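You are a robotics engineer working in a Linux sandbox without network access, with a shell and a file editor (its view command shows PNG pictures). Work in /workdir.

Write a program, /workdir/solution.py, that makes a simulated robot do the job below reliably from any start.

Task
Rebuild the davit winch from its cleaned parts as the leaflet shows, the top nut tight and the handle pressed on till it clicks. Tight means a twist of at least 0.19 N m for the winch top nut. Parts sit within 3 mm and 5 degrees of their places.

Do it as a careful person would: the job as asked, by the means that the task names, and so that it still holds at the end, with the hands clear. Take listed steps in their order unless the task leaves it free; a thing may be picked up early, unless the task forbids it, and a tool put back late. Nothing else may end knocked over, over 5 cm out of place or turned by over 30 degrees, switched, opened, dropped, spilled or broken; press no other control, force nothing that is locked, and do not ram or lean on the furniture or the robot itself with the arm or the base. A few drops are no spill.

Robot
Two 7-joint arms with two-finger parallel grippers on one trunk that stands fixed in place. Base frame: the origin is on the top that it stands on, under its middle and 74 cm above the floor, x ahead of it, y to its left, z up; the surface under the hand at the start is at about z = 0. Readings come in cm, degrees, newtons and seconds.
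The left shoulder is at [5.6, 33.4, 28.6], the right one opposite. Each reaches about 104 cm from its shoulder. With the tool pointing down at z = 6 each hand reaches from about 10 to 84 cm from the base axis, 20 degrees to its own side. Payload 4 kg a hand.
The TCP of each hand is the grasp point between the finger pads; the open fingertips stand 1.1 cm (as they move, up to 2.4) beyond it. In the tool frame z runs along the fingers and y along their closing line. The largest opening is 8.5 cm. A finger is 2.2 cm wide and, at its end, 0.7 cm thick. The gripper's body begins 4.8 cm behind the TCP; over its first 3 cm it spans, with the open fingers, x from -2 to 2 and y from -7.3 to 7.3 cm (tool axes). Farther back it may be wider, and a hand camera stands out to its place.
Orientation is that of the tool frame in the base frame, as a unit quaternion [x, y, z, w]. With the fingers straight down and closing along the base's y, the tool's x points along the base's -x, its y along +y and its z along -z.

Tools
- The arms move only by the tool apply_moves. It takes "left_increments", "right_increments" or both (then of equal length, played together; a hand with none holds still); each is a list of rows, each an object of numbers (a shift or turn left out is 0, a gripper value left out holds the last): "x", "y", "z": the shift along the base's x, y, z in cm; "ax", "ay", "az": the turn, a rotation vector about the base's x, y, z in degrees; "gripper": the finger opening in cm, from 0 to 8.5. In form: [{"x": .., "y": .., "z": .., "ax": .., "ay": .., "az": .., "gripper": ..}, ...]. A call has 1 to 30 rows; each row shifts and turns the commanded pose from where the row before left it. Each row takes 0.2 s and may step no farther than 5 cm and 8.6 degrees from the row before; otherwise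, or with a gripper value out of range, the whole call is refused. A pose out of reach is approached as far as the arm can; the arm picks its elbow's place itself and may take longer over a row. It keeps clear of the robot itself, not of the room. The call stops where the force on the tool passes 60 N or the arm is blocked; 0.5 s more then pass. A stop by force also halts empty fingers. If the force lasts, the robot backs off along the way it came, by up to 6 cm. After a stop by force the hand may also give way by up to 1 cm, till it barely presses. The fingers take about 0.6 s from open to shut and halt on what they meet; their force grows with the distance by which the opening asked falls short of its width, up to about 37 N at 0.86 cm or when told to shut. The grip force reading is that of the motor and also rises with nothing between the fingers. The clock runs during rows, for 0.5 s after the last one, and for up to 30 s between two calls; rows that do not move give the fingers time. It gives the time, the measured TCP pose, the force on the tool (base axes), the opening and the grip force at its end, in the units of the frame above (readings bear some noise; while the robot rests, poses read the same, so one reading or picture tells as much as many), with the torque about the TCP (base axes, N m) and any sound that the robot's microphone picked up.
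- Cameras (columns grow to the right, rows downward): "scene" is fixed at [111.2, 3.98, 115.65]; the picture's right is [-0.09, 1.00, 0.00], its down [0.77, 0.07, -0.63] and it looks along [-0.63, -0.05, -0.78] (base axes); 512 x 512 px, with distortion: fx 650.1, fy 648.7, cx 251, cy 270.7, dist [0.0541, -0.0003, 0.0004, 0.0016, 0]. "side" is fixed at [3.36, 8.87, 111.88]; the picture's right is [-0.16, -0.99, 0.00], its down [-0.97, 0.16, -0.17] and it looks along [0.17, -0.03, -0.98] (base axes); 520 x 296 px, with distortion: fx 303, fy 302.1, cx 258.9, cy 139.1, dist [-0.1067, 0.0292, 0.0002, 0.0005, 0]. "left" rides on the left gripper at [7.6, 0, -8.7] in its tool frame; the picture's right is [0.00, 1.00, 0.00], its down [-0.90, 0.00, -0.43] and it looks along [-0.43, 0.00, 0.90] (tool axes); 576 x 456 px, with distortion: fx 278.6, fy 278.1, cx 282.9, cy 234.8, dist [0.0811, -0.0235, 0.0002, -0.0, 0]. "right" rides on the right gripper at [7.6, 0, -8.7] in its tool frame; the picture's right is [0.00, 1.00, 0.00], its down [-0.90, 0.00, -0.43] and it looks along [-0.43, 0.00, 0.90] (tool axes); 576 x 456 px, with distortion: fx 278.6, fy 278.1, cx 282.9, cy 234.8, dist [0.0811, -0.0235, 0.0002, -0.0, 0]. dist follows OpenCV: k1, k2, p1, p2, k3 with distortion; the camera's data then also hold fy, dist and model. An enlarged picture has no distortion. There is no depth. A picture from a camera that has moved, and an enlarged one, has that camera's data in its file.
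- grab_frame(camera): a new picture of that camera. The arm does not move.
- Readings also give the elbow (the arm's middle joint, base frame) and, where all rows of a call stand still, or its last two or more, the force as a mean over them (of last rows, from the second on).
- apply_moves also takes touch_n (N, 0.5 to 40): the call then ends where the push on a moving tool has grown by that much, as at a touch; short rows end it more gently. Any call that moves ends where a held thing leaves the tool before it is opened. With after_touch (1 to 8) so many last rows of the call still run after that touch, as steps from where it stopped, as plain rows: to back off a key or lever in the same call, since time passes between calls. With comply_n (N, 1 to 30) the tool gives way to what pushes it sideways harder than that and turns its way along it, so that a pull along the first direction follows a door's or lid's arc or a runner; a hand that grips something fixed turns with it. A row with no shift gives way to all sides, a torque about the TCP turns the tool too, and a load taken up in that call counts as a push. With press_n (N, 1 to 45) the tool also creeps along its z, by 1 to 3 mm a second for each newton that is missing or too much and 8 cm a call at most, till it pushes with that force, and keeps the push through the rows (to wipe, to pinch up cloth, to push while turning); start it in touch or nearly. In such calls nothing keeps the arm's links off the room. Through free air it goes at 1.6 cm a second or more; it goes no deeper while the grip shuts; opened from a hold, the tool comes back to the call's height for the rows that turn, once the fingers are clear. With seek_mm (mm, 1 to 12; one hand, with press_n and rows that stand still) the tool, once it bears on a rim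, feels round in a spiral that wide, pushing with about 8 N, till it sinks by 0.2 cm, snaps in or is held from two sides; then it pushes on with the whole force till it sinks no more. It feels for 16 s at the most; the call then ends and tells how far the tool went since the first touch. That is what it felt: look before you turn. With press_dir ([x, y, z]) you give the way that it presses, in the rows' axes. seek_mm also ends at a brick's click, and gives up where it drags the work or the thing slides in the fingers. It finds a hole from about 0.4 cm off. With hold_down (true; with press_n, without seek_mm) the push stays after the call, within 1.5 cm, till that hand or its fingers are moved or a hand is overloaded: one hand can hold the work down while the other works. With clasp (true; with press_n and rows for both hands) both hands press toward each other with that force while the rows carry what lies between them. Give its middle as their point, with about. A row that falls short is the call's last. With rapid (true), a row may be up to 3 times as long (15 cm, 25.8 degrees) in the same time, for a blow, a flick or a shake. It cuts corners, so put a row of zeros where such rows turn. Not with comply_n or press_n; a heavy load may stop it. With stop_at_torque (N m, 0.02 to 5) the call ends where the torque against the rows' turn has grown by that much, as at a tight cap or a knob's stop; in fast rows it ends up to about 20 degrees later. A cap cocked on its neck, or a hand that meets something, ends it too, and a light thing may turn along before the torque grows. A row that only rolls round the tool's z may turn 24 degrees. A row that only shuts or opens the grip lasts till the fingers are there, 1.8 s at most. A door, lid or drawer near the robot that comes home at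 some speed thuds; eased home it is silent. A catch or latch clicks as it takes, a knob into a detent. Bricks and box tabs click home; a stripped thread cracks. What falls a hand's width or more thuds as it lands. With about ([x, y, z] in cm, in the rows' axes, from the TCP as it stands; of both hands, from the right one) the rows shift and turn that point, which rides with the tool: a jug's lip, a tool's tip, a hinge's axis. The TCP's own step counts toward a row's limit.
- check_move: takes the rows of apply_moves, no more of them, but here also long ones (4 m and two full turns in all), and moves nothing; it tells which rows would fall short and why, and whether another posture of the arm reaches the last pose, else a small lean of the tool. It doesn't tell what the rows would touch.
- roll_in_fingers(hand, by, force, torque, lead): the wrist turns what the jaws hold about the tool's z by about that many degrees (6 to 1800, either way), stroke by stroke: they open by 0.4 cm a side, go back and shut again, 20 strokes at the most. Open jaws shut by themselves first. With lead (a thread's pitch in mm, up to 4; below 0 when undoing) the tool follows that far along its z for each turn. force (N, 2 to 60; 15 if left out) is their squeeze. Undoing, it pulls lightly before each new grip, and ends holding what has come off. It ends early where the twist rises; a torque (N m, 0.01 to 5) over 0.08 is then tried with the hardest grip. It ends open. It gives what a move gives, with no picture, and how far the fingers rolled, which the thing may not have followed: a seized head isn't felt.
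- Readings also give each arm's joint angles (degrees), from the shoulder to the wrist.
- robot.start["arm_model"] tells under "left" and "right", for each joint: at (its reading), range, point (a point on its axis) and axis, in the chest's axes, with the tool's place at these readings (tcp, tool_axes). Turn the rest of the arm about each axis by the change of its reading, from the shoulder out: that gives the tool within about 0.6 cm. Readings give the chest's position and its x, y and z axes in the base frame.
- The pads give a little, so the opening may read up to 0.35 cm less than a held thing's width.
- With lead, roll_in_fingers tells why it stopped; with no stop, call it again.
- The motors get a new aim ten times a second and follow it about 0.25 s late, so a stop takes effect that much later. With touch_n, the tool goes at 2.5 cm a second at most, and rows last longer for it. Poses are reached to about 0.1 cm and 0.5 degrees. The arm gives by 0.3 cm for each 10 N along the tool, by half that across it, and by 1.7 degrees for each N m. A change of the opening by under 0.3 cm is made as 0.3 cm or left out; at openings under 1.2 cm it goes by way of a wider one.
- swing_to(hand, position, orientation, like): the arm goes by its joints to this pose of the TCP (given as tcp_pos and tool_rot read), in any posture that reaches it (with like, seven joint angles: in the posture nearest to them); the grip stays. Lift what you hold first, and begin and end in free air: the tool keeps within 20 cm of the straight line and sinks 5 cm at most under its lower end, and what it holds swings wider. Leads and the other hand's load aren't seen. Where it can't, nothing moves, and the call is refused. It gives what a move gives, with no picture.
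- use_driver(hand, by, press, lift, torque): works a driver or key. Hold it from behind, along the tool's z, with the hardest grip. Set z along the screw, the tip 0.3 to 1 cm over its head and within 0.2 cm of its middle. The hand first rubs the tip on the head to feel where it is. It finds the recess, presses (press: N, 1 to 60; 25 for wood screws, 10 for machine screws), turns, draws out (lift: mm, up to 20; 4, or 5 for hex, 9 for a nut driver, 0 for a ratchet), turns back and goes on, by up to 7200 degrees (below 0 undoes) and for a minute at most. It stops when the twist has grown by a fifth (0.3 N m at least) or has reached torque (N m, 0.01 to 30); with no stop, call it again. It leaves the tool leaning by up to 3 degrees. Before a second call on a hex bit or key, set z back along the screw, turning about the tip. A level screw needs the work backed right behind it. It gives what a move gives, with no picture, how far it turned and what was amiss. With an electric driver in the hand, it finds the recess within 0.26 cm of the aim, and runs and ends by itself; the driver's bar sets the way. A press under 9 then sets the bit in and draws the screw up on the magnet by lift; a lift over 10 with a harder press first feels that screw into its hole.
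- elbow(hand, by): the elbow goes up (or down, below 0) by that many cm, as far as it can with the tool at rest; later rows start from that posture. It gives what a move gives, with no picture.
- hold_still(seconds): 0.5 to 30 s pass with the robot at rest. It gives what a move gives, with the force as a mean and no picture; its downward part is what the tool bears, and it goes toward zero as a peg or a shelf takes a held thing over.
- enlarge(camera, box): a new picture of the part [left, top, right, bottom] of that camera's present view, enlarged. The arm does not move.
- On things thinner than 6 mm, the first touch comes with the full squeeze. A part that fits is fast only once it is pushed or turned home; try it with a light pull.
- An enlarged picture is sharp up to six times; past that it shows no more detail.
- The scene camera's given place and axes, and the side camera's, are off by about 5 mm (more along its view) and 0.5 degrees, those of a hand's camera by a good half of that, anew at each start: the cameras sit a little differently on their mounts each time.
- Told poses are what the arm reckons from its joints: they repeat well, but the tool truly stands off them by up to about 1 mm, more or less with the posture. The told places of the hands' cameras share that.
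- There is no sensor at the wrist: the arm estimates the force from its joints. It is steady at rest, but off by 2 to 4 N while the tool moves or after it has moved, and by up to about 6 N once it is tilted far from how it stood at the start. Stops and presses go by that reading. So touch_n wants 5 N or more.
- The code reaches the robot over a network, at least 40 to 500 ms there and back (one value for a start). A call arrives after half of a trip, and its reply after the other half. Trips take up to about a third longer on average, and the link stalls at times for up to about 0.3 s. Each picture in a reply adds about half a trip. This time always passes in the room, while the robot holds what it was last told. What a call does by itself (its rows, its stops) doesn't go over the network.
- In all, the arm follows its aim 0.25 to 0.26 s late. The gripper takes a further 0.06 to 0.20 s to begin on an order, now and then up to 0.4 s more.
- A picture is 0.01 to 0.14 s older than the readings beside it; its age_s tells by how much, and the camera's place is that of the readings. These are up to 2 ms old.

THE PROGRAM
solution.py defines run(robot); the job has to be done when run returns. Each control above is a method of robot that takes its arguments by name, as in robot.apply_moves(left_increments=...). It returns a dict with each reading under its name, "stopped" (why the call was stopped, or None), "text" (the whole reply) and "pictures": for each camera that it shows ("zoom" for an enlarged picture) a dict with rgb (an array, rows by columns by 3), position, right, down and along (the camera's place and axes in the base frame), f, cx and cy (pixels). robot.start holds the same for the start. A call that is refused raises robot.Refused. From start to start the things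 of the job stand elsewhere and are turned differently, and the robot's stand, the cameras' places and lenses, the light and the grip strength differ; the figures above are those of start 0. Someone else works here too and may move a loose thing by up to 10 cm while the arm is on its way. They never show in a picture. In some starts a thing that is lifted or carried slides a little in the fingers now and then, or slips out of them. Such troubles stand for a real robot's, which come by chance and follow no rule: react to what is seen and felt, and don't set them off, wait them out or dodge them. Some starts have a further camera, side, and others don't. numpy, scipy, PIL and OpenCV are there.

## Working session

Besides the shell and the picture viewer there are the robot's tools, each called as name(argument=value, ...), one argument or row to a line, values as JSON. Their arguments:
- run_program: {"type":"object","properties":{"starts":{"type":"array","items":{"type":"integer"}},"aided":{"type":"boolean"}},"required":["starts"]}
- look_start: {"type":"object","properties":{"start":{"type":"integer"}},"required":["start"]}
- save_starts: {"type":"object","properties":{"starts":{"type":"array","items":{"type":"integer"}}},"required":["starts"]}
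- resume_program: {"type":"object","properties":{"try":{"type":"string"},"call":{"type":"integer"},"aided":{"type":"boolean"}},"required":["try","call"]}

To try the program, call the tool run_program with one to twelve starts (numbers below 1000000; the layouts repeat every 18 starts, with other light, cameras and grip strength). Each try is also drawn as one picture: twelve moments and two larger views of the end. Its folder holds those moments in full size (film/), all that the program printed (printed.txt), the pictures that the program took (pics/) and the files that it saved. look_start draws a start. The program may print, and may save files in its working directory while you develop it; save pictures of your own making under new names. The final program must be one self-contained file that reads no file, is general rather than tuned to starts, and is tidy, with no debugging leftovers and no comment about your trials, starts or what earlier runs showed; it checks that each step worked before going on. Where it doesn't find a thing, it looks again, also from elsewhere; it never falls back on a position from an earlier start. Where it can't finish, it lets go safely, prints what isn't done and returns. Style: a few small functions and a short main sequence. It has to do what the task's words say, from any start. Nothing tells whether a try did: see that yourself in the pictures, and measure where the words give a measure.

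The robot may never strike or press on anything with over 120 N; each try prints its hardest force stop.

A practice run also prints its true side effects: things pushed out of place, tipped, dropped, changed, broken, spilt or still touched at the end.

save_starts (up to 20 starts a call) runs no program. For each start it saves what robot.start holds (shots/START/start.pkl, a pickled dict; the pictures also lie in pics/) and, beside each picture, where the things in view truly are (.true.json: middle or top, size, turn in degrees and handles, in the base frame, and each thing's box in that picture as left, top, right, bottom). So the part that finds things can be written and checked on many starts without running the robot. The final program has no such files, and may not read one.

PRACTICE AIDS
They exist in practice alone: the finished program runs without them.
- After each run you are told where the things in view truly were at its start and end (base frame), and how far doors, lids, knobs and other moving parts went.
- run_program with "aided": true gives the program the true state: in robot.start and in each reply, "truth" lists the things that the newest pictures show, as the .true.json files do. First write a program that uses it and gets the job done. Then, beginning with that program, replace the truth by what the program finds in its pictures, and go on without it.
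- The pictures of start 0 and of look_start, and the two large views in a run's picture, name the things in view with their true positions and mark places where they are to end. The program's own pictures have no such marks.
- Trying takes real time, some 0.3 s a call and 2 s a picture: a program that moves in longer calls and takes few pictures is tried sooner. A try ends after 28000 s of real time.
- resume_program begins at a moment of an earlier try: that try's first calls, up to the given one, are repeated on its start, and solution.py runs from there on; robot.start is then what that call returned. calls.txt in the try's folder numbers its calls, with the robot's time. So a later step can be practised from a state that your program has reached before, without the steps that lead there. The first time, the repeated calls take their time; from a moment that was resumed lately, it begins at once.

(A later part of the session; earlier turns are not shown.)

View /workdir/runs/053_start202/film.png

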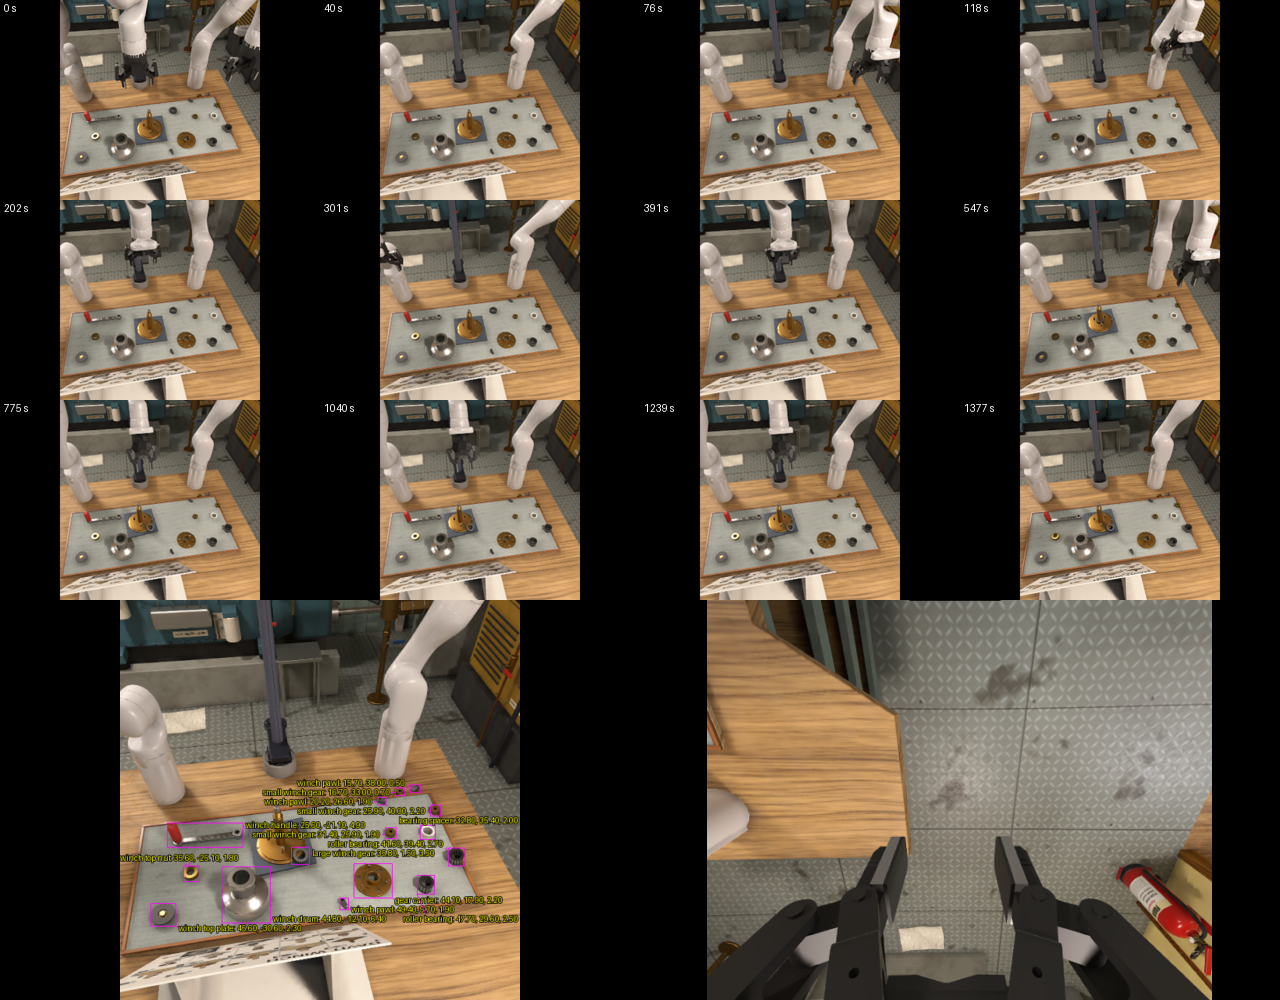

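```bash
cd /workdir && sed -n 1,420p solution.py
```

```text
"""Rebuild the davit winch in the order of its leaflet.

Every part is found and measured by fitting its edges to pictures of the hand
cameras, which are first calibrated on the pedestal. Lengths are in cm, angles in
degrees and poses are 4 x 4 matrices. A part's origin is the foot of its bore.
"""
from contextlib import suppress
from dataclasses import dataclass, replace
from functools import cached_property
from itertools import product
from operator import itemgetter

import cv2
import numpy as np
from numpy.linalg import inv, norm
from scipy.optimize import least_squares
from scipy.spatial import cKDTree
from scipy.spatial.transform import Rotation


class Trouble(Exception):
    """A step did not work out."""


# ---------------------------------------------------------------- poses

def shift(x=0.0, y=0.0, z=0.0):
    pose = np.eye(4)
    pose[:3, 3] = x, y, z
    return pose


def turn(x=0.0, y=0.0, z=0.0):
    """The turn by a rotation vector."""
    pose = np.eye(4)
    pose[:3, :3] = cv2.Rodrigues(np.radians([x, y, z]))[0]
    return pose


def apply(pose, points):
    return np.asarray(points, float) @ pose[:3, :3].T + pose[:3, 3]


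def length(vectors):
    return np.sqrt(np.einsum("...i,...i", vectors, vectors))


def difference(start, end):
    """The shift and the rotation vector that lead from one pose to another."""
    spin = Rotation.from_matrix(end[:3, :3] @ start[:3, :3].T).as_rotvec(degrees=True)
    return np.r_[end[:3, 3] - start[:3, 3], spin]


def nudge(pose, step):
    """The pose after a shift and a turn about its own origin, both in base axes."""
    moved = turn(*step[3:]) @ pose
    moved[:3, 3] = pose[:3, 3] + step[:3]
    return moved


def at_height(pose, z):
    return shift(z=z - pose[2, 3]) @ pose


def lean_of(pose):
    return np.degrees(np.arccos(np.clip(pose[2, 2], -1, 1)))


def yaw_of(pose):
    return np.degrees(np.arctan2(-pose[0, 1], pose[1, 1]))


def levelled(pose, z):
    return shift(*pose[:2, 3], z) @ turn(z=yaw_of(pose))


def wrap(angle):
    return (angle + 180) % 360 - 180


def tightness(room, ample):
    """A cost that rises from 0 where the room is ample to 1 where there is none."""
    return np.maximum(0, 1 - room / ample) ** 2


def pointing(yaw, tilt):
    """The tool pointing down, its body tilted toward yaw with the camera uppermost."""
    return turn(z=yaw) @ turn(y=tilt + 180)


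# ---------------------------------------------------------------- shapes

def circle(radius, z, at=(0, 0), sides=48):
    angles = np.arange(sides) * 2 * np.pi / sides
    return np.c_[at[0] + radius * np.cos(angles), at[1] + radius * np.sin(angles), np.full(sides, z)]


def polar(radius, angle):
    return radius * np.array([np.cos(np.radians(angle)), np.sin(np.radians(angle))])


def rod(*profile, at=(0, 0), sides=48):
    """A turned body from (radius, z) pairs, as convex solids given by two outlines each."""
    loops = [circle(radius, z, at, sides) for radius, z in profile]
    return list(zip(loops, loops[1:]))


def slab(outline, low, high, pose=np.eye(4)):
    return [tuple(apply(pose, [(x, y, z) for x, y in outline]) for z in (low, high))]


def box(xs, ys, zs, pose=np.eye(4)):
    (x0, x1), (y0, y1) = sorted(xs), sorted(ys)
    return slab([(x0, y0), (x1, y0), (x1, y1), (x0, y1)], *zs, pose)


def beads(starts, ends, spacing):
    """Evenly spread points on segments, with their directions, segment numbers and true spacing."""
    lengths = norm(ends - starts, axis=1)
    marks = np.r_[0, np.cumsum(lengths)]
    count = max(10, int(marks[-1] / spacing))
    along = (np.arange(count) + 0.5) * marks[-1] / count
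    index = np.searchsorted(marks, along) - 1
    directions = (ends - starts)[index] / lengths[index, None]
    return starts[index] + directions * (along - marks[index])[:, None], directions, index, marks[-1] / count


class Shape:
    """Convex solids with bores, and the edges that they show to a camera.

    A bore is (x, y, radius). Marks are further closed outlines to look for, and faint ones
    those that show less well. Of a plain shape's outlines only these two sorts count.
    """

    def __init__(self, solids, bores=(), marks=(), faint=(), plain=False, spacing=0.14):
        self.solids, self.bores = solids, bores
        self.corners = np.vstack([loop for solid in solids for loop in solid])
        self.size = np.ptp(self.corners, axis=0)
        self.middle = self.corners.min(0) + self.size / 2
        loops = [(loop, 1.0) for loop in marks] + [(loop, 0.5) for loop in faint]
        planes, edges = [], []
        for low, high in solids:
            sides = np.cross(np.roll(low, -1, 0) - low, high - low)
            normals = np.vstack([sides / norm(sides, axis=1)[:, None], (0, 0, -1), (0, 0, 1)])
            planes.append(np.c_[normals, -(normals * np.vstack([low, low[0], high[0]])).sum(1)])
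            points, directions, index, gap = beads(low, high, 2 * spacing)
            edges.append((points, directions, normals[index], normals[(index - 1) % len(low)], 0.5 * gap))
            for loop, weight in ((high, 1.0), (low, 0.5)):
                if not plain and not any(loop is known for known, _ in loops):
                    loops.append((loop, weight))
        for loop, weight in loops:
            points, directions, _, gap = beads(loop, np.roll(loop, -1, 0), spacing)
            edges.append((points, directions, directions, -directions, weight * gap))
        self.planes = np.vstack(planes)
        self.firsts = np.cumsum([0] + [len(group) for group in planes[:-1]])
        self.points, self.directions, *self.faces = (np.vstack([e[i] for e in edges]) for i in range(4))
        self.weights = np.concatenate([np.full(len(e[0]), e[4]) for e in edges])
        self.sharp = (self.faces[0] * self.faces[1]).sum(1) < 0.8
        self.cloud = self.points[np.unique(np.round(self.points / 0.3), axis=0, return_index=True)[1]]

    def hides(self, points, eye):
        """Which points the shape hides from the eye, all in its own frame.

        A ray crosses a plane where its length from the point is a certain multiple of its length from the eye.
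        """
        planes, near = self.planes + (0, 0, 0, 0.012), np.c_[points, np.ones(len(points))].astype(np.float32)
        heights = planes @ (*eye, 1) + 1e-9
        enter, leave = (pick.reduceat(near @ np.where(sign * heights > 0, -planes.T / heights, [[0], [0], [0], [other]]).astype(np.float32),
                                      self.firsts, axis=1).clip(0) for pick, sign, other in ((np.maximum, -1, 0), (np.minimum, 1, 1e6)))
        rows, columns = np.nonzero(enter < leave)
        ends = [(points[rows, :2] + ratio[rows, columns, None] * eye[:2]) / (1 + ratio[rows, columns, None]) for ratio in (enter, leave)]
        hit = np.ones(len(rows), bool)
        for x, y, radius in self.bores:
            hit &= np.maximum(*(length(end - (x, y)) for end in ends)) > radius + 0.01
        return np.bincount(rows[hit], minlength=len(points)) > 0

    def encloses(self, points):
        """Whether any of the points lies well inside the shape."""
        return np.maximum.reduceat(points @ self.planes[:, :3].T + self.planes[:, 3], self.firsts, axis=1).min() < -0.3

    def edges(self, eye):
        """The edge points seen from the eye, with their directions and the lengths that they count for."""
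        rays = (eye - self.points) / length(eye - self.points)[:, None]
        facing = [(rays * face).sum(1) > 0 for face in self.faces]
        breadth = 1 - (rays * self.directions).sum(1) ** 2
        index = np.flatnonzero((self.sharp | (facing[0] != facing[1])) & (breadth > 0.05))
        index = index[~self.hides(self.points[index], eye)]
        return self.points[index], self.directions[index], (self.weights * breadth)[index]


def tube(radius, height, bore, mouth, bands=()):
    rims = [circle(mouth, height)] + ([circle(bore, height + bore - mouth)] if mouth > bore + 0.07 else [])
    return Shape(rod((radius, 0), (radius, height)), [(0, 0, mouth)], rims + [circle(radius, z) for z in bands], [circle(bore, 0)])


def gear(tips, roots, bore, count, height=1.4, foot=0.325):
    flanks = (roots, -foot), (tips, -0.145), (tips, 0.145), (roots, foot)
    teeth = [slab([polar(radius, (k + part) * 360 / count) for radius, part in flanks], 0, height)[0] for k in range(count)]
    low, high = map(np.vstack, zip(*teeth))
    return Shape(rod((roots, 0), (roots, height), sides=24) + teeth, [(0, 0, bore)],
                 [high, circle(bore, height)], [low, circle(bore, 0)], True, 0.1)


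PIN_RING, SHAFT_TOP = 3.25, 15.8
PAWL_SEATS = [turn(z=48 + 120 * k) @ shift(3.39, 0, 0.4) @ turn(z=102.3) for k in range(3)]


def pedestal_shape():
    solids = box((-7.5, 7.5), (-7.5, 7.5), (0, 0.83))
    solids += rod((6.17, 0.83), (6.17, 1.37)) + rod((5.46, 1.37), (5.46, 1.97))
    solids += rod((1.2, 1.97), (1.2, 12.33), (1.06, 12.48)) + rod((0.9, 12.48), (0.9, 14.15), (0.78, 14.3))
    solids += rod((0.655, 14.3), (0.655, 15.65), (0.524, SHAFT_TOP), sides=8)
    for k in range(3):
        solids += rod((0.4, 1.97), (0.4, 4.12), (0.27, 4.27), at=polar(PIN_RING, 120 * k), sides=24)
    bolts = [circle(0.255, 1.62, polar(5.865, 30 + 60 * k)) for k in range(6)]
    return Shape(solids, marks=bolts, spacing=0.25)


def carrier_shape():
    solids = rod((4.49, 0), (4.49, 0.4)) + rod((1.76, 0.4), (1.76, 1.85))
    for seat in PAWL_SEATS:
        solids += rod((0.25, 0.4), (0.25, 1.45), (0.12, 1.6), at=seat[:2, 3], sides=16)
        solids += [rib for side in (1, -1) for rib in box((0.74, 1.57), (0.58 * side, 0.76 * side), (0, 0.39), seat)]
    holes = [(*polar(PIN_RING, 120 * k), 0.44) for k in range(3)]
    rims = [circle(1.34, 1.85), circle(1.24, 1.75)] + [circle(r, 0.4, (x, y)) for x, y, r in holes] * 2
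    underside = [solids[0][0], circle(1.24, 0)] + [circle(r, 0, (x, y)) for x, y, r in holes]
    return Shape(solids, [(0, 0, 1.34)] + holes, rims + underside, spacing=0.2)


def pawl_shape():
    outline = [(1.83, 0.285)] + [polar(0.585, angle) for angle in np.linspace(80, 280, 17)] + [(1.83, -0.285)]
    return Shape(slab(outline, 0, 1.4), [(0, 0, 0.283)], [circle(0.283, 1.4)] * 2, [circle(0.283, 0)], spacing=0.1)


def drum_shape():
    solids = rod((5.3, 0), (5.3, 3.05), (5.1, 3.65), (2.55, 4.92), (2.41, 5.6), (2.41, 8.96), (2.91, 9.6), (2.91, 10.3), (2.75, 10.46))
    marks = [circle(1.81, 10.46), circle(2.75, 10.46), circle(2.91, 10.3), circle(5.03, 0)]
    return Shape(solids, [(0, 0, 1.81)], marks, [circle(5.3, 0), circle(2.41, 5.6), circle(2.91, 9.6)], True, 0.25)


def handle_shape():
    bar = [np.array([(1, bevel - 0.9, z), (14, bevel - 0.71, z), (14, 0.71 - bevel, z), (1, 0.9 - bevel, z)])
           for z, bevel in ((0.45, 0), (1.25, 0), (1.37, 0.11))]
    hub, foot = rod((1.29, 0), (1.29, 1.68)), rod((1.15, 0), (1.15, 1.5), at=(15, 0))
    knob = rod((1.0, 1.5), (1.26, 2.7), (1.26, 6.5), (1.05, 7.3), (0.85, 7.4), at=(15, 0))
    marks = [hub[0][1], bar[2], *[circle(0.675, 1.7, sides=8)] * 2]
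    faint = [hub[0][0], bar[0], bar[1], *foot[0], knob[-1][0]]
    return Shape(hub + list(zip(bar, bar[1:])) + foot + knob, [(0, 0, 0.66)], marks, faint, True, 0.2)


def finger_reach(opening):
    """How far the fingertips stand beyond the TCP."""
    return np.sqrt(5.7 ** 2 - (opening / 2 - 0.6) ** 2) - 3.3


def finger_boxes(opening):
    half, tip = opening / 2, finger_reach(opening)
    links = [(1.1, 0, 0.7, 3.75, 0), (0.75, 0.7, 1.35, 4, 0.6), (1.45, 0, 3.2, 5.6, 3.75), (2, 0, 3.9, 7.5, 5.2)]
    return [((-x, x), (side * (half + inner), side * min(half + outer, 7.3)), (tip - back, tip - front))
            for x, inner, outer, back, front in links for side in (1, -1)]


# The hand with its camera, and the gap between them through which the camera sees the fingers.
HAND_BOXES = [((-2, 2), (-7.3, 7.3), (-9.8, -4.8)), ((-3.8, 3.8), (-4.6, 4.6), (-14, -9.8)),
              ((-4.6, 4.6), (-4.6, 4.6), (-30, -14)), ((-5.8, -3.2), (-1.7, 1.7), (-12, -8.2)),
              ((6.4, 10.3), (-2, 2), (-12.3, -8.2)), ((3.7, 7), (-1, 1), (-13, -10)),
              ((3.7, 8), (-4.6, 4.6), (-17, -13.8)), ((2, 6.4), (-1, 1), (-8.2, -6.8))]
HAND_CORNERS = np.array([corner for spans in HAND_BOXES for corner in product(*spans)])


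# ---------------------------------------------------------------- parts

@dataclass(eq=False)
class Kind:
    """A sort of part, the same after a turn by its period (0 if round), which may also lie in other ways.

    It is gripped across its width with the lowest point of the pads at the grip point,
    at one of the tilts, and at one of the yaws or at any. If only a piece of it is fit to be pinched, that is its core.
    One that differs upside down is stood up by its neck, which is given as x, z, width and tilt.
    The edges of a part that stands and looks like nothing else count for more, by its gain.
    """
    name: str
    shape: Shape
    period: float
    lying: tuple
    width: float = 0.0
    grip: tuple = (0, 0, 0.25)
    tilts: tuple = (0, 26, 38, 45, 52, 60)
    yaws: tuple = ()
    core: list = None
    neck: tuple = ()
    gain: float = 1.0

    @property
    def rests(self):
        return [(np.eye(4), self.period)] + [(rest, 360) for rest in self.lying]


def on_side(*rolls):
    return [turn(x=90) @ turn(z=roll) for roll in rolls]


PEDESTAL = Kind("pedestal", pedestal_shape(), 90, ())
DECK = Shape(PEDESTAL.shape.solids[:3], spacing=0.25)
LARGE_GEAR = Kind("large gear", gear(2.05, 1.835, 1.228, 25), 14.4, on_side(0, 7.2), 4.1, gain=1.15)
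SMALL_GEAR = Kind("small gear", gear(1.34, 1.13, 0.428, 16), 22.5, on_side(0, 11.25), 2.65)
CARRIER = Kind("carrier", carrier_shape(), 120, (turn(x=180),), 3.52, (0, 0, 0.65), core=rod((1.76, 0.4), (1.76, 1.85)), gain=1.2)
PAWL = Kind("pawl", pawl_shape(), 360, on_side(-9.4) + [turn(y=90)], 2.45, (0.64, 0, 0.25), yaws=(90, 270))
BEARING = Kind("bearing", tube(1.76, 2.6, 1.235, 1.29, (0.32, 2.28)), 0, on_side(0), 3.52, (0, 0, 0.8))
SPACER = Kind("spacer", tube(1.685, 1.6, 1.235, 1.336), 0, on_side(0), 3.37, (0, 0, 0.3))
DRUM = Kind("drum", drum_shape(), 0, (turn(x=108.3),), 5.8, (0, 0, 8.8), (0,),
            core=rod((2.9, 8.2), (2.9, 10.3)), neck=(0, 5.7, 4.82, 72), gain=1.25)
PLATE = Kind("top plate", tube(2.6, 0.4, 0.94, 1.04), 0, (), 5.2, (0, 0, -0.1), (0,), gain=1.2)
NUT = Kind("top nut", gear(1.755, 1.64, 0.93, 30, 1.2, 0.39), 12, on_side(0, 6), 3.46, (0, 0, 0.3), (0,))
HANDLE = Kind("handle", handle_shape(), 360, (turn(x=90), turn(x=-90)), 1.72, (6.5, 0, 0.35), (0,), (0,),
              core=box((6.5, 8.5), (-0.83, 0.83), (0.45, 1.37)), neck=(15, 3.5, 2.52, 80))
SMALL_KINDS = LARGE_GEAR, SMALL_GEAR, PAWL, BEARING, SPACER, NUT
BIG_KINDS = DRUM, HANDLE, CARRIER, PLATE


@dataclass(eq=False)
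class Step:
    """A part, its seat on the pedestal, the top of the pin or shaft that it goes over, and how far short it is let go."""
    kind: Kind
    seat: np.ndarray
    top: float = SHAFT_TOP
    short: float = 0.0


# The order of the leaflet. The small gears are turned so that they mesh with the large one.
STEPS = [Step(LARGE_GEAR, shift(z=1.97)),
         *[Step(SMALL_GEAR, shift(*polar(PIN_RING, angle), 1.97) @ turn(z=11.25 + angle * 41 / 16), 4.27) for angle in (0, 120, 240)],
         Step(CARRIER, shift(z=3.4)),
         *[Step(PAWL, shift(z=3.48) @ seat, 5.05) for seat in PAWL_SEATS],
         Step(BEARING, shift(z=5.26)), Step(SPACER, shift(z=7.86)), Step(BEARING, shift(z=9.46)),
         Step(DRUM, shift(z=1.97)), Step(PLATE, shift(z=12.48), short=0.5), Step(NUT, shift(z=12.88), short=1.3),
         Step(HANDLE, shift(z=14.4) @ turn(z=-90))]


LIKELY, SURE = 0.4, 0.5


@dataclass(eq=False)
class Part:
    """A part as it was last seen, and how well the picture bore it out."""
    kind: Kind
    pose: np.ndarray
    support: float = 0.0
    seated: bool = False

    @property
    def middle(self):
        return apply(self.pose, self.kind.shape.middle)

    @property
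    def sure(self):
        return self.seated or self.support > SURE

    @property
    def overturned(self):
        return self.kind is CARRIER and lean_of(self.pose) > 135


# ---------------------------------------------------------------- pictures

MARGIN = 185


def grain(colours):
    """The edges of an image as complex numbers: twice their normal's angle, and a size that tends to 1."""
    slope = cv2.Sobel(colours, -1, 0, 1) / 4 + 1j * cv2.Sobel(colours, -1, 1, 0) / 4
    floor = 6 + 0.08 * colours.mean(2)
    return (slope ** 2).sum(2) / ((abs(slope) ** 2).sum(2) + floor ** 2)


class View:
    """A hand camera's enlarged picture round a point, with the shapes that stand in its way."""

    def __init__(self, arm, picture, point):
        self.arm, self.point = arm, np.array(point, float)
        self.image = cv2.GaussianBlur(picture["rgb"].astype(np.float32), (0, 0), 0.8)
        self.size = np.array(self.image.shape[1::-1])
        self.focal, self.centre = picture["f"], np.array([picture["cx"], picture["cy"]])
        self.told = shift(*picture["position"])
        axes = np.array([picture["right"], picture["down"], picture["along"]])
        self.told[:3, :3] = Rotation.from_matrix(axes.T).as_matrix()
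        fingers = Shape([solid for spans in finger_boxes(arm.opening) for solid in box(*spans)], spacing=5)
        self.screens, self.explained = [(fingers, arm.pose)], cKDTree(np.empty((0, 4)))
        self.cover([])

    @property
    def camera(self):
        return self.told @ self.arm.mount

    @property
    def eye(self):
        return self.camera[:3, 3]

    def project(self, points):
        local = apply(inv(self.camera), points)
        return local[..., :2] / local[..., 2:].clip(1) * self.focal + self.centre

    def ground(self, pixels, z):
        """The points at that height which these pixels show."""
        rays = (pixels - self.centre) / self.focal @ self.camera[:3, :2].T + self.camera[:3, 2]
        return self.eye + rays * (z - self.eye[2]) / rays[..., 2:].clip(None, -0.1)

    def pixel(self, point):
        """The size of a pixel at that point."""
        return apply(inv(self.camera), point)[2] / self.focal

    def shows(self, points):
        pixels = self.project(points)
        seen = ((pixels > 3) & (pixels < self.size - 4)).all(1)
        for shape, pose in self.screens:
            seen &= ~shape.hides(apply(inv(pose), points), apply(inv(pose), self.eye))
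        return seen

    def sample(self, columns, rows):
        return cv2.remap(self.image, np.float32(columns), np.float32(rows), cv2.INTER_LINEAR, borderMode=cv2.BORDER_REPLICATE)
```

```bash
cd /workdir && sed -n 420,845p solution.py
```

```text
        return cv2.remap(self.image, np.float32(columns), np.float32(rows), cv2.INTER_LINEAR, borderMode=cv2.BORDER_REPLICATE)

    def screen(self, things, points):
        """Allow for those of the placed shapes that hide some of these points."""
        self.screens += [(shape, pose) for shape, pose in things
                         if shape.hides(apply(inv(pose), points), apply(inv(pose), self.eye)).any()]

    def cover(self, things, decks=True):
        """Leave the fingers and these placed shapes out of all searching, but perhaps not their decks, which may bear a part."""
        free, things = np.ones(self.size[::-1], np.uint8), things + self.screens[:1]
        solids = [(apply(pose, np.vstack(solid)), np.ptp(np.vstack(solid), axis=0)) for shape, pose in things for solid in shape.solids]
        for corners, size in sorted(solids, key=lambda solid: solid[0][:, 2].max()):
            cv2.fillConvexPoly(free, cv2.convexHull(self.project(corners).astype(np.int32)), int(not decks and size[1] > 8 and size[2] < 1))
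        self.free, self.maps = cv2.erode(free, np.ones((9, 9)), borderValue=0), {}

    @cached_property
    def cell(self):
        return np.clip(1.5 * self.pixel(self.point), 0.06, 0.15)

    @cached_property
    def grid(self):
        """The x and y of the cells of a map that covers the picture."""
        corners = np.array([self.ground(self.size * corner, self.point[2])[:2] for corner in product((0, 1), repeat=2)])
        middle, cell = self.point[:2], self.cell
        low, high = np.maximum(corners.min(0), middle - 250 * cell), np.minimum(corners.max(0), middle + 250 * cell)
        return np.stack(np.meshgrid(*map(np.arange, low, high, (cell, cell)), indexing="ij"), axis=2)

    def edge_map(self, z, slant):
        """How clearly, from 0 to 255, an edge runs at that slant through each cell, if it lies at that height."""
        if z not in self.maps:
            pixels = self.project(np.dstack([self.grid, np.full(self.grid.shape[:2], z)]))
            free = cv2.remap(self.free, pixels.astype(np.float32), None, cv2.INTER_NEAREST)
            self.maps[z] = free * grain(cv2.GaussianBlur(self.sample(*np.moveaxis(pixels, 2, 0)), (0, 0), 0.5))
        if (z, slant) not in self.maps:
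            match = (-self.maps[z] * np.exp(-2j * np.radians(slant))).real.clip(0, 1).astype(np.float32) ** 2
            self.maps[z, slant] = np.pad(np.rint(255 * cv2.GaussianBlur(match, (0, 0), 0.6)).astype(np.uint8), MARGIN)
        return self.maps[z, slant]

    def edges_near(self, points, directions, spread):
        """Across each projected edge: its normal, the nearest step in colour, and how clear that is."""
        pixels = self.project(points)
        along = self.project(points + 0.01 * directions) - pixels
        along /= length(along)[:, None] + 1e-9
        across = along[:, ::-1] * (1, -1)
        offsets = np.arange(-np.ceil(3 * spread) - 2, np.ceil(3 * spread) + 2.1, 0.5)
        line = pixels[:, :, None] + across[:, :, None] * offsets
        left, middle, right = (self.sample(*(line + k * along[:, :, None]).swapaxes(0, 1)) for k in (-1, 0, 1))
        colours = (left + middle + right) / 3
        steps = length(colours[:, 4:] - colours[:, :-4])
        before, step, after = steps[:, :-2], steps[:, 1:-1], steps[:, 2:]
        peak = (step > before) & (step >= after)
        places = offsets[3:-3] + 0.25 * peak * (before - after) / np.minimum(before + after - 2 * step, -1e-6)
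        floor = np.hypot(5 + colours @ np.float32([0.02] * 3), 1.5 * length(left - right))[:, 3:-3]
        clear = peak * step ** 2 / (step ** 2 + floor ** 2) * np.exp(-0.5 * (places / spread) ** 2)
        best = np.arange(len(points)), clear.argmax(1)
        return across, pixels + across * places[best][:, None], clear[best]

    def traces(self, across, pixels):
        """Edge points by place and slant, scaled so that those of one edge lie less than 1 apart."""
        slants = (across @ (1, 1j)) ** 2
        return np.c_[pixels * self.pixel(self.point) / 0.2, 2 * slants.real, 2 * slants.imag]

    def explain(self, things):
        """Note the edges of these placed shapes, so that no further part is made up of them."""
        edges = [(apply(pose, points), directions @ pose[:3, :3].T) for shape, pose in things
                 for points, directions, *_ in [visible_edges(self, shape, pose)] if len(points)]
        self.explained = cKDTree(np.vstack([self.explained.data] + [self.traces(*self.edges_near(*edge, 2)[:2]) for edge in edges]))


def visible_edges(view, shape, pose):
    """The shape's edges in the picture, in its own frame, and their share of all its edges."""
    points, directions, weights = shape.edges(apply(inv(pose), view.eye))
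    seen = view.shows(apply(pose, points))
    return points[seen], directions[seen], weights[seen], weights[seen].sum() / weights.sum()


def support(view, shape, pose):
    """How well the picture bears out the shape's edges in all directions, from 0 to 1.

    A lying part may show no more than a rectangle, as any corner does, so it has to be borne out on all its sides.
    """
    points, directions, weights, share = visible_edges(view, shape, pose)
    if share < 0.1:
        return 0.0
    spread = max(1.0, 0.025 / view.pixel(pose[:3, 3]))
    across, pixels, clear = view.edges_near(apply(pose, points), directions @ pose[:3, :3].T, spread)
    weights = weights * np.where(view.explained.query(view.traces(across, pixels))[0] < 1, 0.1, 1)
    mean = np.average(clear, weights=weights)
    slants, sides = (across @ (1, 1j)) ** 2, np.exp(1j * np.angle((pixels - np.average(pixels, 0, weights)) @ (1, 1j)))
    slanted, lopsided = (abs(np.average((clear - mean) * ways, weights=weights)) for ways in (slants, sides))
    variety = 1 - abs(np.average(slants, weights=weights))
    return (mean - slanted - (lean_of(pose) > 45) * 1.3 * max(0, lopsided - 0.05)) * min(1, share / 0.4, variety / 0.2)


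def fit(view, shape, guess, slack, reach=0.15):
    """The pose that lays the shape's edges on the picture's.

    Slack tells how far off the guess may be sideways, in height, in lean and in yaw,
    and reach how far from it the edges are looked for.
    """
    pose, slack = guess, np.array(slack, float)[[0, 0, 1, 2, 2, 3]]
    widest = max(2.0, reach / view.pixel(guess[:3, 3]))
    for number, spread in enumerate(np.geomspace(widest, 1.0, 7)):
        if number % 3 == 0:
            points, directions, weights, share = visible_edges(view, shape, pose)
        if share < 0.1:
            break
        across, targets, clear = view.edges_near(apply(pose, points), directions @ pose[:3, :3].T, spread)
        for _ in range(3):
            placed = apply(pose, points)
            local = apply(inv(view.camera), placed)
            misses = ((view.project(placed) - targets) * across).sum(1)
            slopes = np.c_[across, -(across * local[:, :2]).sum(1) / local[:, 2]] * view.focal / local[:, 2:] @ view.camera[:3, :3].T
            slopes = np.c_[slopes, np.radians(np.cross(placed - pose[:3, 3], slopes))].T
            trust = 7 * weights * clear / (spread ** 2 + 4 * misses ** 2)
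            normal = (slopes * trust) @ slopes.T + np.diag(slack ** -2)
            pull = (slopes * trust) @ misses + difference(guess, pose) / slack ** 2
            pose = nudge(pose, -np.linalg.solve(normal, pull))
    return pose


def edge_scores(view, shape, pose, eye, window):
    """How well the shape's edges, as they look from the eye, match the picture with the shape on each cell of the window."""
    points, directions, weights = shape.edges(apply(inv(pose), eye))
    picks = np.searchsorted(np.cumsum(weights), (np.arange(100) + 0.5) / 100 * weights.sum())
    points, directions = apply(pose, points[picks]), directions[picks] @ pose[:3, :3].T
    rays, levels = (eye - points) / (eye - points)[:, 2:], np.round(points[:, 2:] / 0.4) * 0.4
    slants = np.round(np.angle((directions - rays * directions[:, 2:]) @ (1, 1j, 0), deg=True) / 15).astype(int) % 12
    steps = np.round((points + rays * (levels - points[:, 2:]))[:, :2] / view.cell).astype(int) + MARGIN
    sums = np.zeros((12, *view.grid[window].shape[:2]), np.uint16)
    for (i, j), z, slant in zip(steps, levels[:, 0], slants):
        sums[slant] += view.edge_map(z, 15 * slant)[i:, j:][window]
    turns = np.exp(2j * np.radians(np.arange(0, 180, 15))).astype(np.complex64)
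    return (sums.sum(0, np.float32) - abs(np.tensordot(turns - turns[slants].mean(), sums, 1))) / (100 * 255)


def search(view, shape, rest, period, level, near=None):
    """The two likeliest poses, after their scores, of a shape that rests in this way on that level, perhaps near a point."""
    corners = apply(rest, shape.corners)
    low, high = corners.min(0), corners.max(0)
    rest = shift(*-(low + high)[:2] / 2, level - low[2]) @ rest
    eye, middle, radius = ((0, 0, 300), (0, 0), 999) if near is None else (view.eye - near * (1, 1, 0), near[:2], 2 + shape.size[0] / 5)
    cells = np.nonzero(abs(view.grid - middle).max(2) < radius)
    window, found, best = tuple(slice(index.min(initial=999), index.max(initial=-1) + 1) for index in cells), [], []
    for yaw in np.arange(0, period or 1, min(period / 3 or 1, 10, 500 * view.cell / norm((high - low)[:2]))) if len(cells[0]) else []:
        scores = edge_scores(view, shape, turn(z=yaw) @ rest, eye, window)
        peaks = np.argwhere((scores >= cv2.dilate(scores, np.ones((19, 19)))) & (scores > 0.5 * scores.max()))
        found += [(scores[i, j], view.grid[window][i, j], yaw) for i, j in peaks]
    for score, place, yaw in sorted(found, key=itemgetter(0), reverse=True):
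        if len(best) < 2 and all(norm(place - other[1]) > 1 or abs(wrap(yaw - other[2])) > 25 for other in best):
            best.append((score, place, yaw))
    return [(score, shift(*place) @ turn(z=yaw) @ rest) for score, place, yaw in best]


def busiest(view, tried):
    """The pixel, away from the tried ones, round which the most edges run in all directions, and their share of its surroundings."""
    edges, spread = grain(view.image), 0.8 / view.pixel(view.point)
    for pixel in tried:
        cv2.circle(view.free, pixel.tolist(), int(2.2 * spread), 0, -1)
    edges *= abs(edges) ** 2 * view.free
    total, real, imaginary = (cv2.GaussianBlur(part, (0, 0), spread) for part in (abs(edges), edges.real, edges.imag))
    _, share, _, pixel = cv2.minMaxLoc((total - np.hypot(real, imaginary)) * view.free)
    return np.array(pixel), share


# ---------------------------------------------------------------- arms

CAMERA = np.array([7.6, 0, -8.7])
CAMERA_AXES = np.array([[0, 1, 0], [-0.903, 0, -0.43], [-0.43, 0, 0.903]])
CARRY, CARRY_OVER_HANDLE = 22.0, 29.0


@dataclass
class Load:
    """A part in the hand: its pose there, its width between the pads, and the tool's pose when it was taken."""
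    part: Part
    pose: np.ndarray
    width: float
    origin: np.ndarray


class Arm:
    """One arm with its gripper and camera."""

    def __init__(self, robot, name):
        self.robot, self.name, self.side = robot, name, 1 if name == "left" else -1
        model = robot.start["arm_model"][name]
        joints = np.array(model["point"]) + robot.start["chest position"]
        self.shoulder = np.r_[joints[0, :2], joints[1, 2]]
        self.links = norm(joints[3] - joints[1]), norm(joints[5] - joints[3])
        self.wrist = norm(np.subtract(model["tcp"], model["point"][5]))
        self.lens = robot.start["pictures"][name]
        self.mount, self.aim, self.load, self.clicked, self.carry = np.eye(4), np.eye(4), None, False, CARRY
        self.open_air = np.array([35, 16 * self.side, 50])
        self.read(robot.start)

    def read(self, reply):
        self.reply = reply
        self.pose = shift(*reply[self.name + "_tcp_pos"])
        self.pose[:3, :3] = Rotation.from_quat(reply[self.name + "_tool_rot"]).as_matrix()
        self.opening = reply[self.name + "_opening"]
        self.joints = np.array(reply[self.name + "_joint angles"])

    def clearance(self, tool, elbows):
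        """For each elbow place, how far the arm stays from the leaning trunk and from the arms' columns."""
        wrist, columns = apply(tool, (0, 0, -self.wrist)), self.shoulder[:2] * [(1, 1), (1, -1)]
        limbs = np.concatenate([np.linspace(elbows, wrist, 5), np.linspace(wrist, [apply(tool, (0, 0, -12))] * len(elbows), 4)])
        trunk = np.hypot(limbs[..., 0] + 0.27 * (limbs[..., 2] - 6), limbs[..., 1]) - 7
        hand = norm(apply(tool, HAND_CORNERS)[:, None, :2] - columns, axis=2).min() - 5.5
        return np.minimum(2 * trunk, norm(limbs[..., :2] - columns[1], axis=2) - 9.5).min(0).clip(None, hand)

    def posture(self, *tools):
        """The strain of the easiest elbow place for all these tool poses, and the first one's joints."""
        upper, fore = self.links
        swivels = np.radians(np.arange(-60, 61, 15))[:, None]
        strain, sets = abs(swivels[:, 0]) * 0.5, []
        for tool in tools:
            span = tool[:3, 3] - self.wrist * tool[:3, 2] - self.shoulder
            length = norm(span)
            if not upper - fore < length < upper + fore or self.side * self.heading(tool) < -90:
                return np.inf, None
            bend = np.degrees(np.arccos((length ** 2 - upper ** 2 - fore ** 2) / (2 * upper * fore)))
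            rise = np.arccos((upper ** 2 + length ** 2 - fore ** 2) / (2 * upper * length))
            ahead = span / length
            up = np.array([0, 0, 1]) - ahead[2] * ahead + (1e-6, 0, 0)
            out = (np.cos(swivels) * up + np.sin(swivels) * np.cross(up, ahead)) / norm(up)
            axis, bone = np.cross(out, ahead), np.cos(rise) * ahead + np.sin(rise) * out
            frame = np.stack([np.cross(axis, bone), axis, bone], axis=2)
            hand = (frame @ turn(y=bend)[:3, :3]).transpose(0, 2, 1) @ (tool @ turn(z=180))[:3, :3]
            joints = np.c_[euler(frame, 2, 90), np.full(len(frame), bend), euler(hand, 0, 125)]
            joints *= (-self.side, 1, self.side, 1, self.side, 1, self.side)
            room = np.array([175, 126, 175, 145, 175, 117, 175]) - abs(joints)
            room[:, 3] = 2 * np.minimum(room[:, 3], bend - 15)
            upright = 180 - self.side * (self.wound_yaw(tool, joints[:, 6]) - self.bearing(self.turning_place(tool)))
            jump, gap = abs(joints - sets[0]).max(1) if sets else 0, self.clearance(tool, self.shoulder + upper * bone)
            strain = strain + 2 * tightness(room, 30).sum(1) + tightness(abs(joints[:, 5]), 35) + 5 * tightness(gap, 5)
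            strain[(room.min(1) < 4) | (joints[:, 0] > 125) | (jump > 150) | (abs(upright) > 185) | (gap < 0)] = np.inf
            sets.append(joints)
        return strain.min(), sets[0][strain.argmin()]

    def rows(self, poses, step, angle=8.4):
        rows, start = [], self.pose
        for pose in poses:
            way = difference(start, pose)
            count = int(max(norm(way[:3]) / step, norm(way[3:]) / angle)) + 1
            rows += [dict(zip(("x", "y", "z", "ax", "ay", "az"), (way / count).tolist()))] * count
            start = pose
        return rows

    def play(self, rows, **options):
        self.read(self.robot.apply_moves(**{self.name + "_increments": rows}, **options))
        self.clicked |= any(sound in self.reply.get("heard", "") for sound in ("snap", "click"))
        if self.load and (self.opening < 0.5 or "left the tool" in (self.reply["stopped"] or "")):
            raise Trouble(f"the {self.load.part.kind.name} is not in the fingers")

    def move(self, *poses, step=4.5, **options):
        """Go straight through the poses; tell whether the last one was reached."""
        rows = self.rows(poses, step)
        for first in range(0, len(rows), 30):
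            self.play(rows[first:first + 30], **options)
            if self.reply["stopped"]:
                return False
            if "out of reach" in self.reply["text"]:
                break
        miss = difference(self.pose, poses[-1])
        return norm(miss[:3]) < 0.7 and norm(miss[3:]) < 2.5

    def follow(self, route):
        """Go along a route, and feel the way on its last leg if that leads down among the things."""
        *way, goal = route
        if self.raised(goal)[2, 3] < goal[2, 3] + 0.5:
            return self.move(*route)
        return self.move(*way) and self.move(goal, step=1, touch_n=20)

    def settle(self, pose):
        """Go to a pose close by as exactly as the arm can."""
        for _ in range(4):
            self.move(pose, step=1.5)
            miss = difference(self.pose, pose)
            if norm(miss[:2]) < 0.05 and norm(miss[3:]) < 0.5:
                break

    def grip(self, opening):
        self.play([{"gripper": min(float(opening), 8.5)}])

    def lifted(self, tool, lift):
        """The pose that much higher. Behind the arm it also backs off from the column."""
        return shift(*polar(0.8 * lift * self.is_behind(tool), self.heading(tool)), lift) @ tool

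    def raised(self, tool, more=0):
        """The pose lifted until the hand and its load clear all that stands on the tray."""
        hanging = apply(self.load.pose, self.load.part.kind.shape.corners)[:, 2].max() if self.load else 0
        return self.lifted(tool, max(0, self.carry + more + max(0, hanging - 3) - tool[2, 3]))

    def rise(self, more=0):
        if self.raised(self.pose, more)[2, 3] > self.pose[2, 3] + 1:
            self.move(self.raised(self.pose, more))

    def bearing(self, point):
        """The point's direction from the shoulder; what lies behind it is counted round the outside."""
        return wrap(np.degrees(np.arctan2(*(point - self.shoulder)[1::-1])) - 45 * self.side) + 45 * self.side

    def heading(self, tool):
        return self.bearing(apply(tool, (0, 0, -self.wrist)))

    def wound_yaw(self, tool, last_joint):
        """The tool's yaw, counted in the turn that this angle of the last joint stands for."""
        rough = self.heading(tool) + self.side * (180 - last_joint)
        return rough + wrap(yaw_of(tool) - rough)

    def is_behind(self, tool):
        return self.side * self.heading(tool) > 120

    def orbit(self, bearing):
        return np.r_[self.shoulder[:2] + polar(45, bearing), CARRY]

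    def turning_place(self, tool):
        """The point in the open that is nearest to this pose."""
        if self.is_behind(tool):
            return self.orbit(self.heading(tool))
        return self.open_air + np.clip(self.raised(tool)[:3, 3] - self.open_air, (-9, -28, -28), (9, 28, 0))

    def circling(self, bearings, yaws):
        """Upright poses round the outside of the arm's column, from the first bearing and yaw to the second."""
        return [self.raised(shift(*self.orbit(bearing)) @ pointing(yaw, 0)) for bearing, yaw in np.linspace(*np.c_[bearings, yaws], 10)]

    def routes(self, goal, joints):
        """Ways from here to the goal: up, across and down.

        Long turns are made upright, in the open. A detour past the shoulder lets the arm bring its elbow round.
        """
        yaws = self.wound_yaw(self.pose, self.joints[6]), self.wound_yaw(goal, joints[6])
        start, end = self.raised(self.pose), self.raised(goal)
        if norm(difference(self.pose, goal)[[0, 1, 3, 4, 5]] * (10, 10, 1, 1, 1)) < 25:
            yield [at_height(self.pose, max(self.pose[2, 3], goal[2, 3])), goal]
        if self.is_behind(start) or self.is_behind(end):
            yield [start, *self.circling([self.bearing(self.turning_place(pose)) for pose in (start, end)], yaws), end, goal]
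            return
        if abs(yaws[1] - yaws[0]) < 50:
            yield [start, end, goal]
        for first in self.turning_place(start), (23, 32 * self.side, 35), (24, 20 * self.side, 40), (25, 42 * self.side, 35):
            turning = np.linspace(*np.c_[(first, self.turning_place(end)), yaws], int(abs(yaws[1] - yaws[0]) / 40) + 2)
            yield [start, *[shift(x, y, z) @ pointing(yaw, 0) for x, y, z, yaw in turning], end, goal]

    def swing(self, goal, joints):
        """Go by the joints to a pose in free air; tell whether the arm found a way."""
        try:
            self.read(self.robot.swing_to(hand=self.name, position=goal[:3, 3].tolist(), like=joints.tolist(),
                                          orientation=Rotation.from_matrix(goal[:3, :3]).as_quat().tolist()))
        except self.robot.Refused:
            return False
        return True

    def unwind(self):
        """Go out into the open, and there into an easy posture."""
        easy = shift(*self.open_air) @ pointing(150 * self.side, 0)
        if self.is_behind(self.pose):
            self.move(*self.circling((self.heading(self.pose), 20 * self.side), (self.wound_yaw(self.pose, self.joints[6]), 150 * self.side)))
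        self.move(shift(*self.open_air) @ pointing(yaw_of(self.pose), 0))
        self.swing(easy, self.posture(easy)[1])

    def travel(self, goal, *onward):
        """Go to a pose above the work, in a posture from which the onward poses can be reached.

        An empty hand that arrives with its wrist turned over is swung round at once: a loaded one seldom can be.
        """
        self.aim = (goal, *onward)[-1]
        strain, joints = self.posture(goal, *onward)
        if strain == np.inf:
            strain, joints = self.posture(self.aim)
        for attempt in range(4 if strain < np.inf else 0):
            route = next((route for route in self.routes(goal, joints) if self.can_follow(*route, *onward)), None)
            if route and self.follow(route) and (self.load or attempt or abs(self.joints[4] - joints[4]) < 100):
                return
            if route and self.reply["stopped"]:
                break
            self.rise(6)
            if attempt < 3 and not self.swing(self.raised(goal, 6), joints):
                self.unwind()
        raise Trouble("the arm does not get there")

    def park(self):
        spot = shift(20, 78 * self.side, 36) @ pointing(180 * self.side, 0)
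        if norm(difference(self.pose, spot)) > 5:
            self.travel(spot)

    def can_follow(self, *poses):
        try:
            return "fall short" not in self.robot.check_move(**{self.name + "_increments": self.rows(poses, 999, 999)})["text"]
        except self.robot.Refused:
            return False

    def rest(self):
        self.read(self.robot.hold_still(seconds=0.5))

    def look(self, point, width):
        """An enlarged picture of about that width around the point."""
        x, y, depth = CAMERA_AXES @ (apply(inv(self.pose), point) - CAMERA)
        lens, ray = self.lens, np.array([x, y]) / depth
        stretch = 1 + lens["dist"][0] * (ray @ ray) + lens["dist"][1] * (ray @ ray) ** 2
        size = np.array(lens["rgb"].shape[1::-1], float)
        half = size / 2 * np.clip(width / depth * lens["f"] / size[0], 1 / 6, 1)
        middle = np.clip(ray * stretch * lens["f"] + (lens["cx"], lens["cy"]), half, size - half)
        reply = self.robot.enlarge(camera=self.name, box=[*(middle - half).tolist(), *(middle + half).tolist()])
        return View(self, reply["pictures"]["zoom"], point)

    def inspect(self, point, width, distance, yaw, tilt, inward=5):
        """Look at the point from a viewpoint, or from the nearest one that the arm can take up. The right arm mirrors the yaw."""
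        tools = [viewpoint(point, distance, (yaw + 20 * i) * self.side, tilt + 8 * j, inward)
                 for i, j in sorted(product(range(-3, 4), repeat=2), key=norm)]
        self.travel(next((tool for tool in tools if self.posture(tool)[0] < 7), tools[0]))
        self.rest()
        return self.look(point, width)


def euler(frames, which, limit):
    """Angles about z, y and z, on the branch that keeps one of them within the limit."""
    angles = np.degrees(np.c_[np.arctan2(frames[:, 1, 2], frames[:, 0, 2]), np.arccos(frames[:, 2, 2].clip(-1, 1)),
                              np.arctan2(frames[:, 2, 1], -frames[:, 2, 0])])
    return np.where(abs(angles[:, [which]]) > limit, wrap(angles * (1, -1, 1) + (180, 0, 180)), angles)


def viewpoint(point, distance, yaw, tilt, inward=5):
    """The tool pose that shows the point at that distance, so many degrees inward of the tool's z."""
    tool = pointing(yaw, tilt)
    ray = np.array([-np.sin(np.radians(inward)), 0, np.cos(np.radians(inward))])
```

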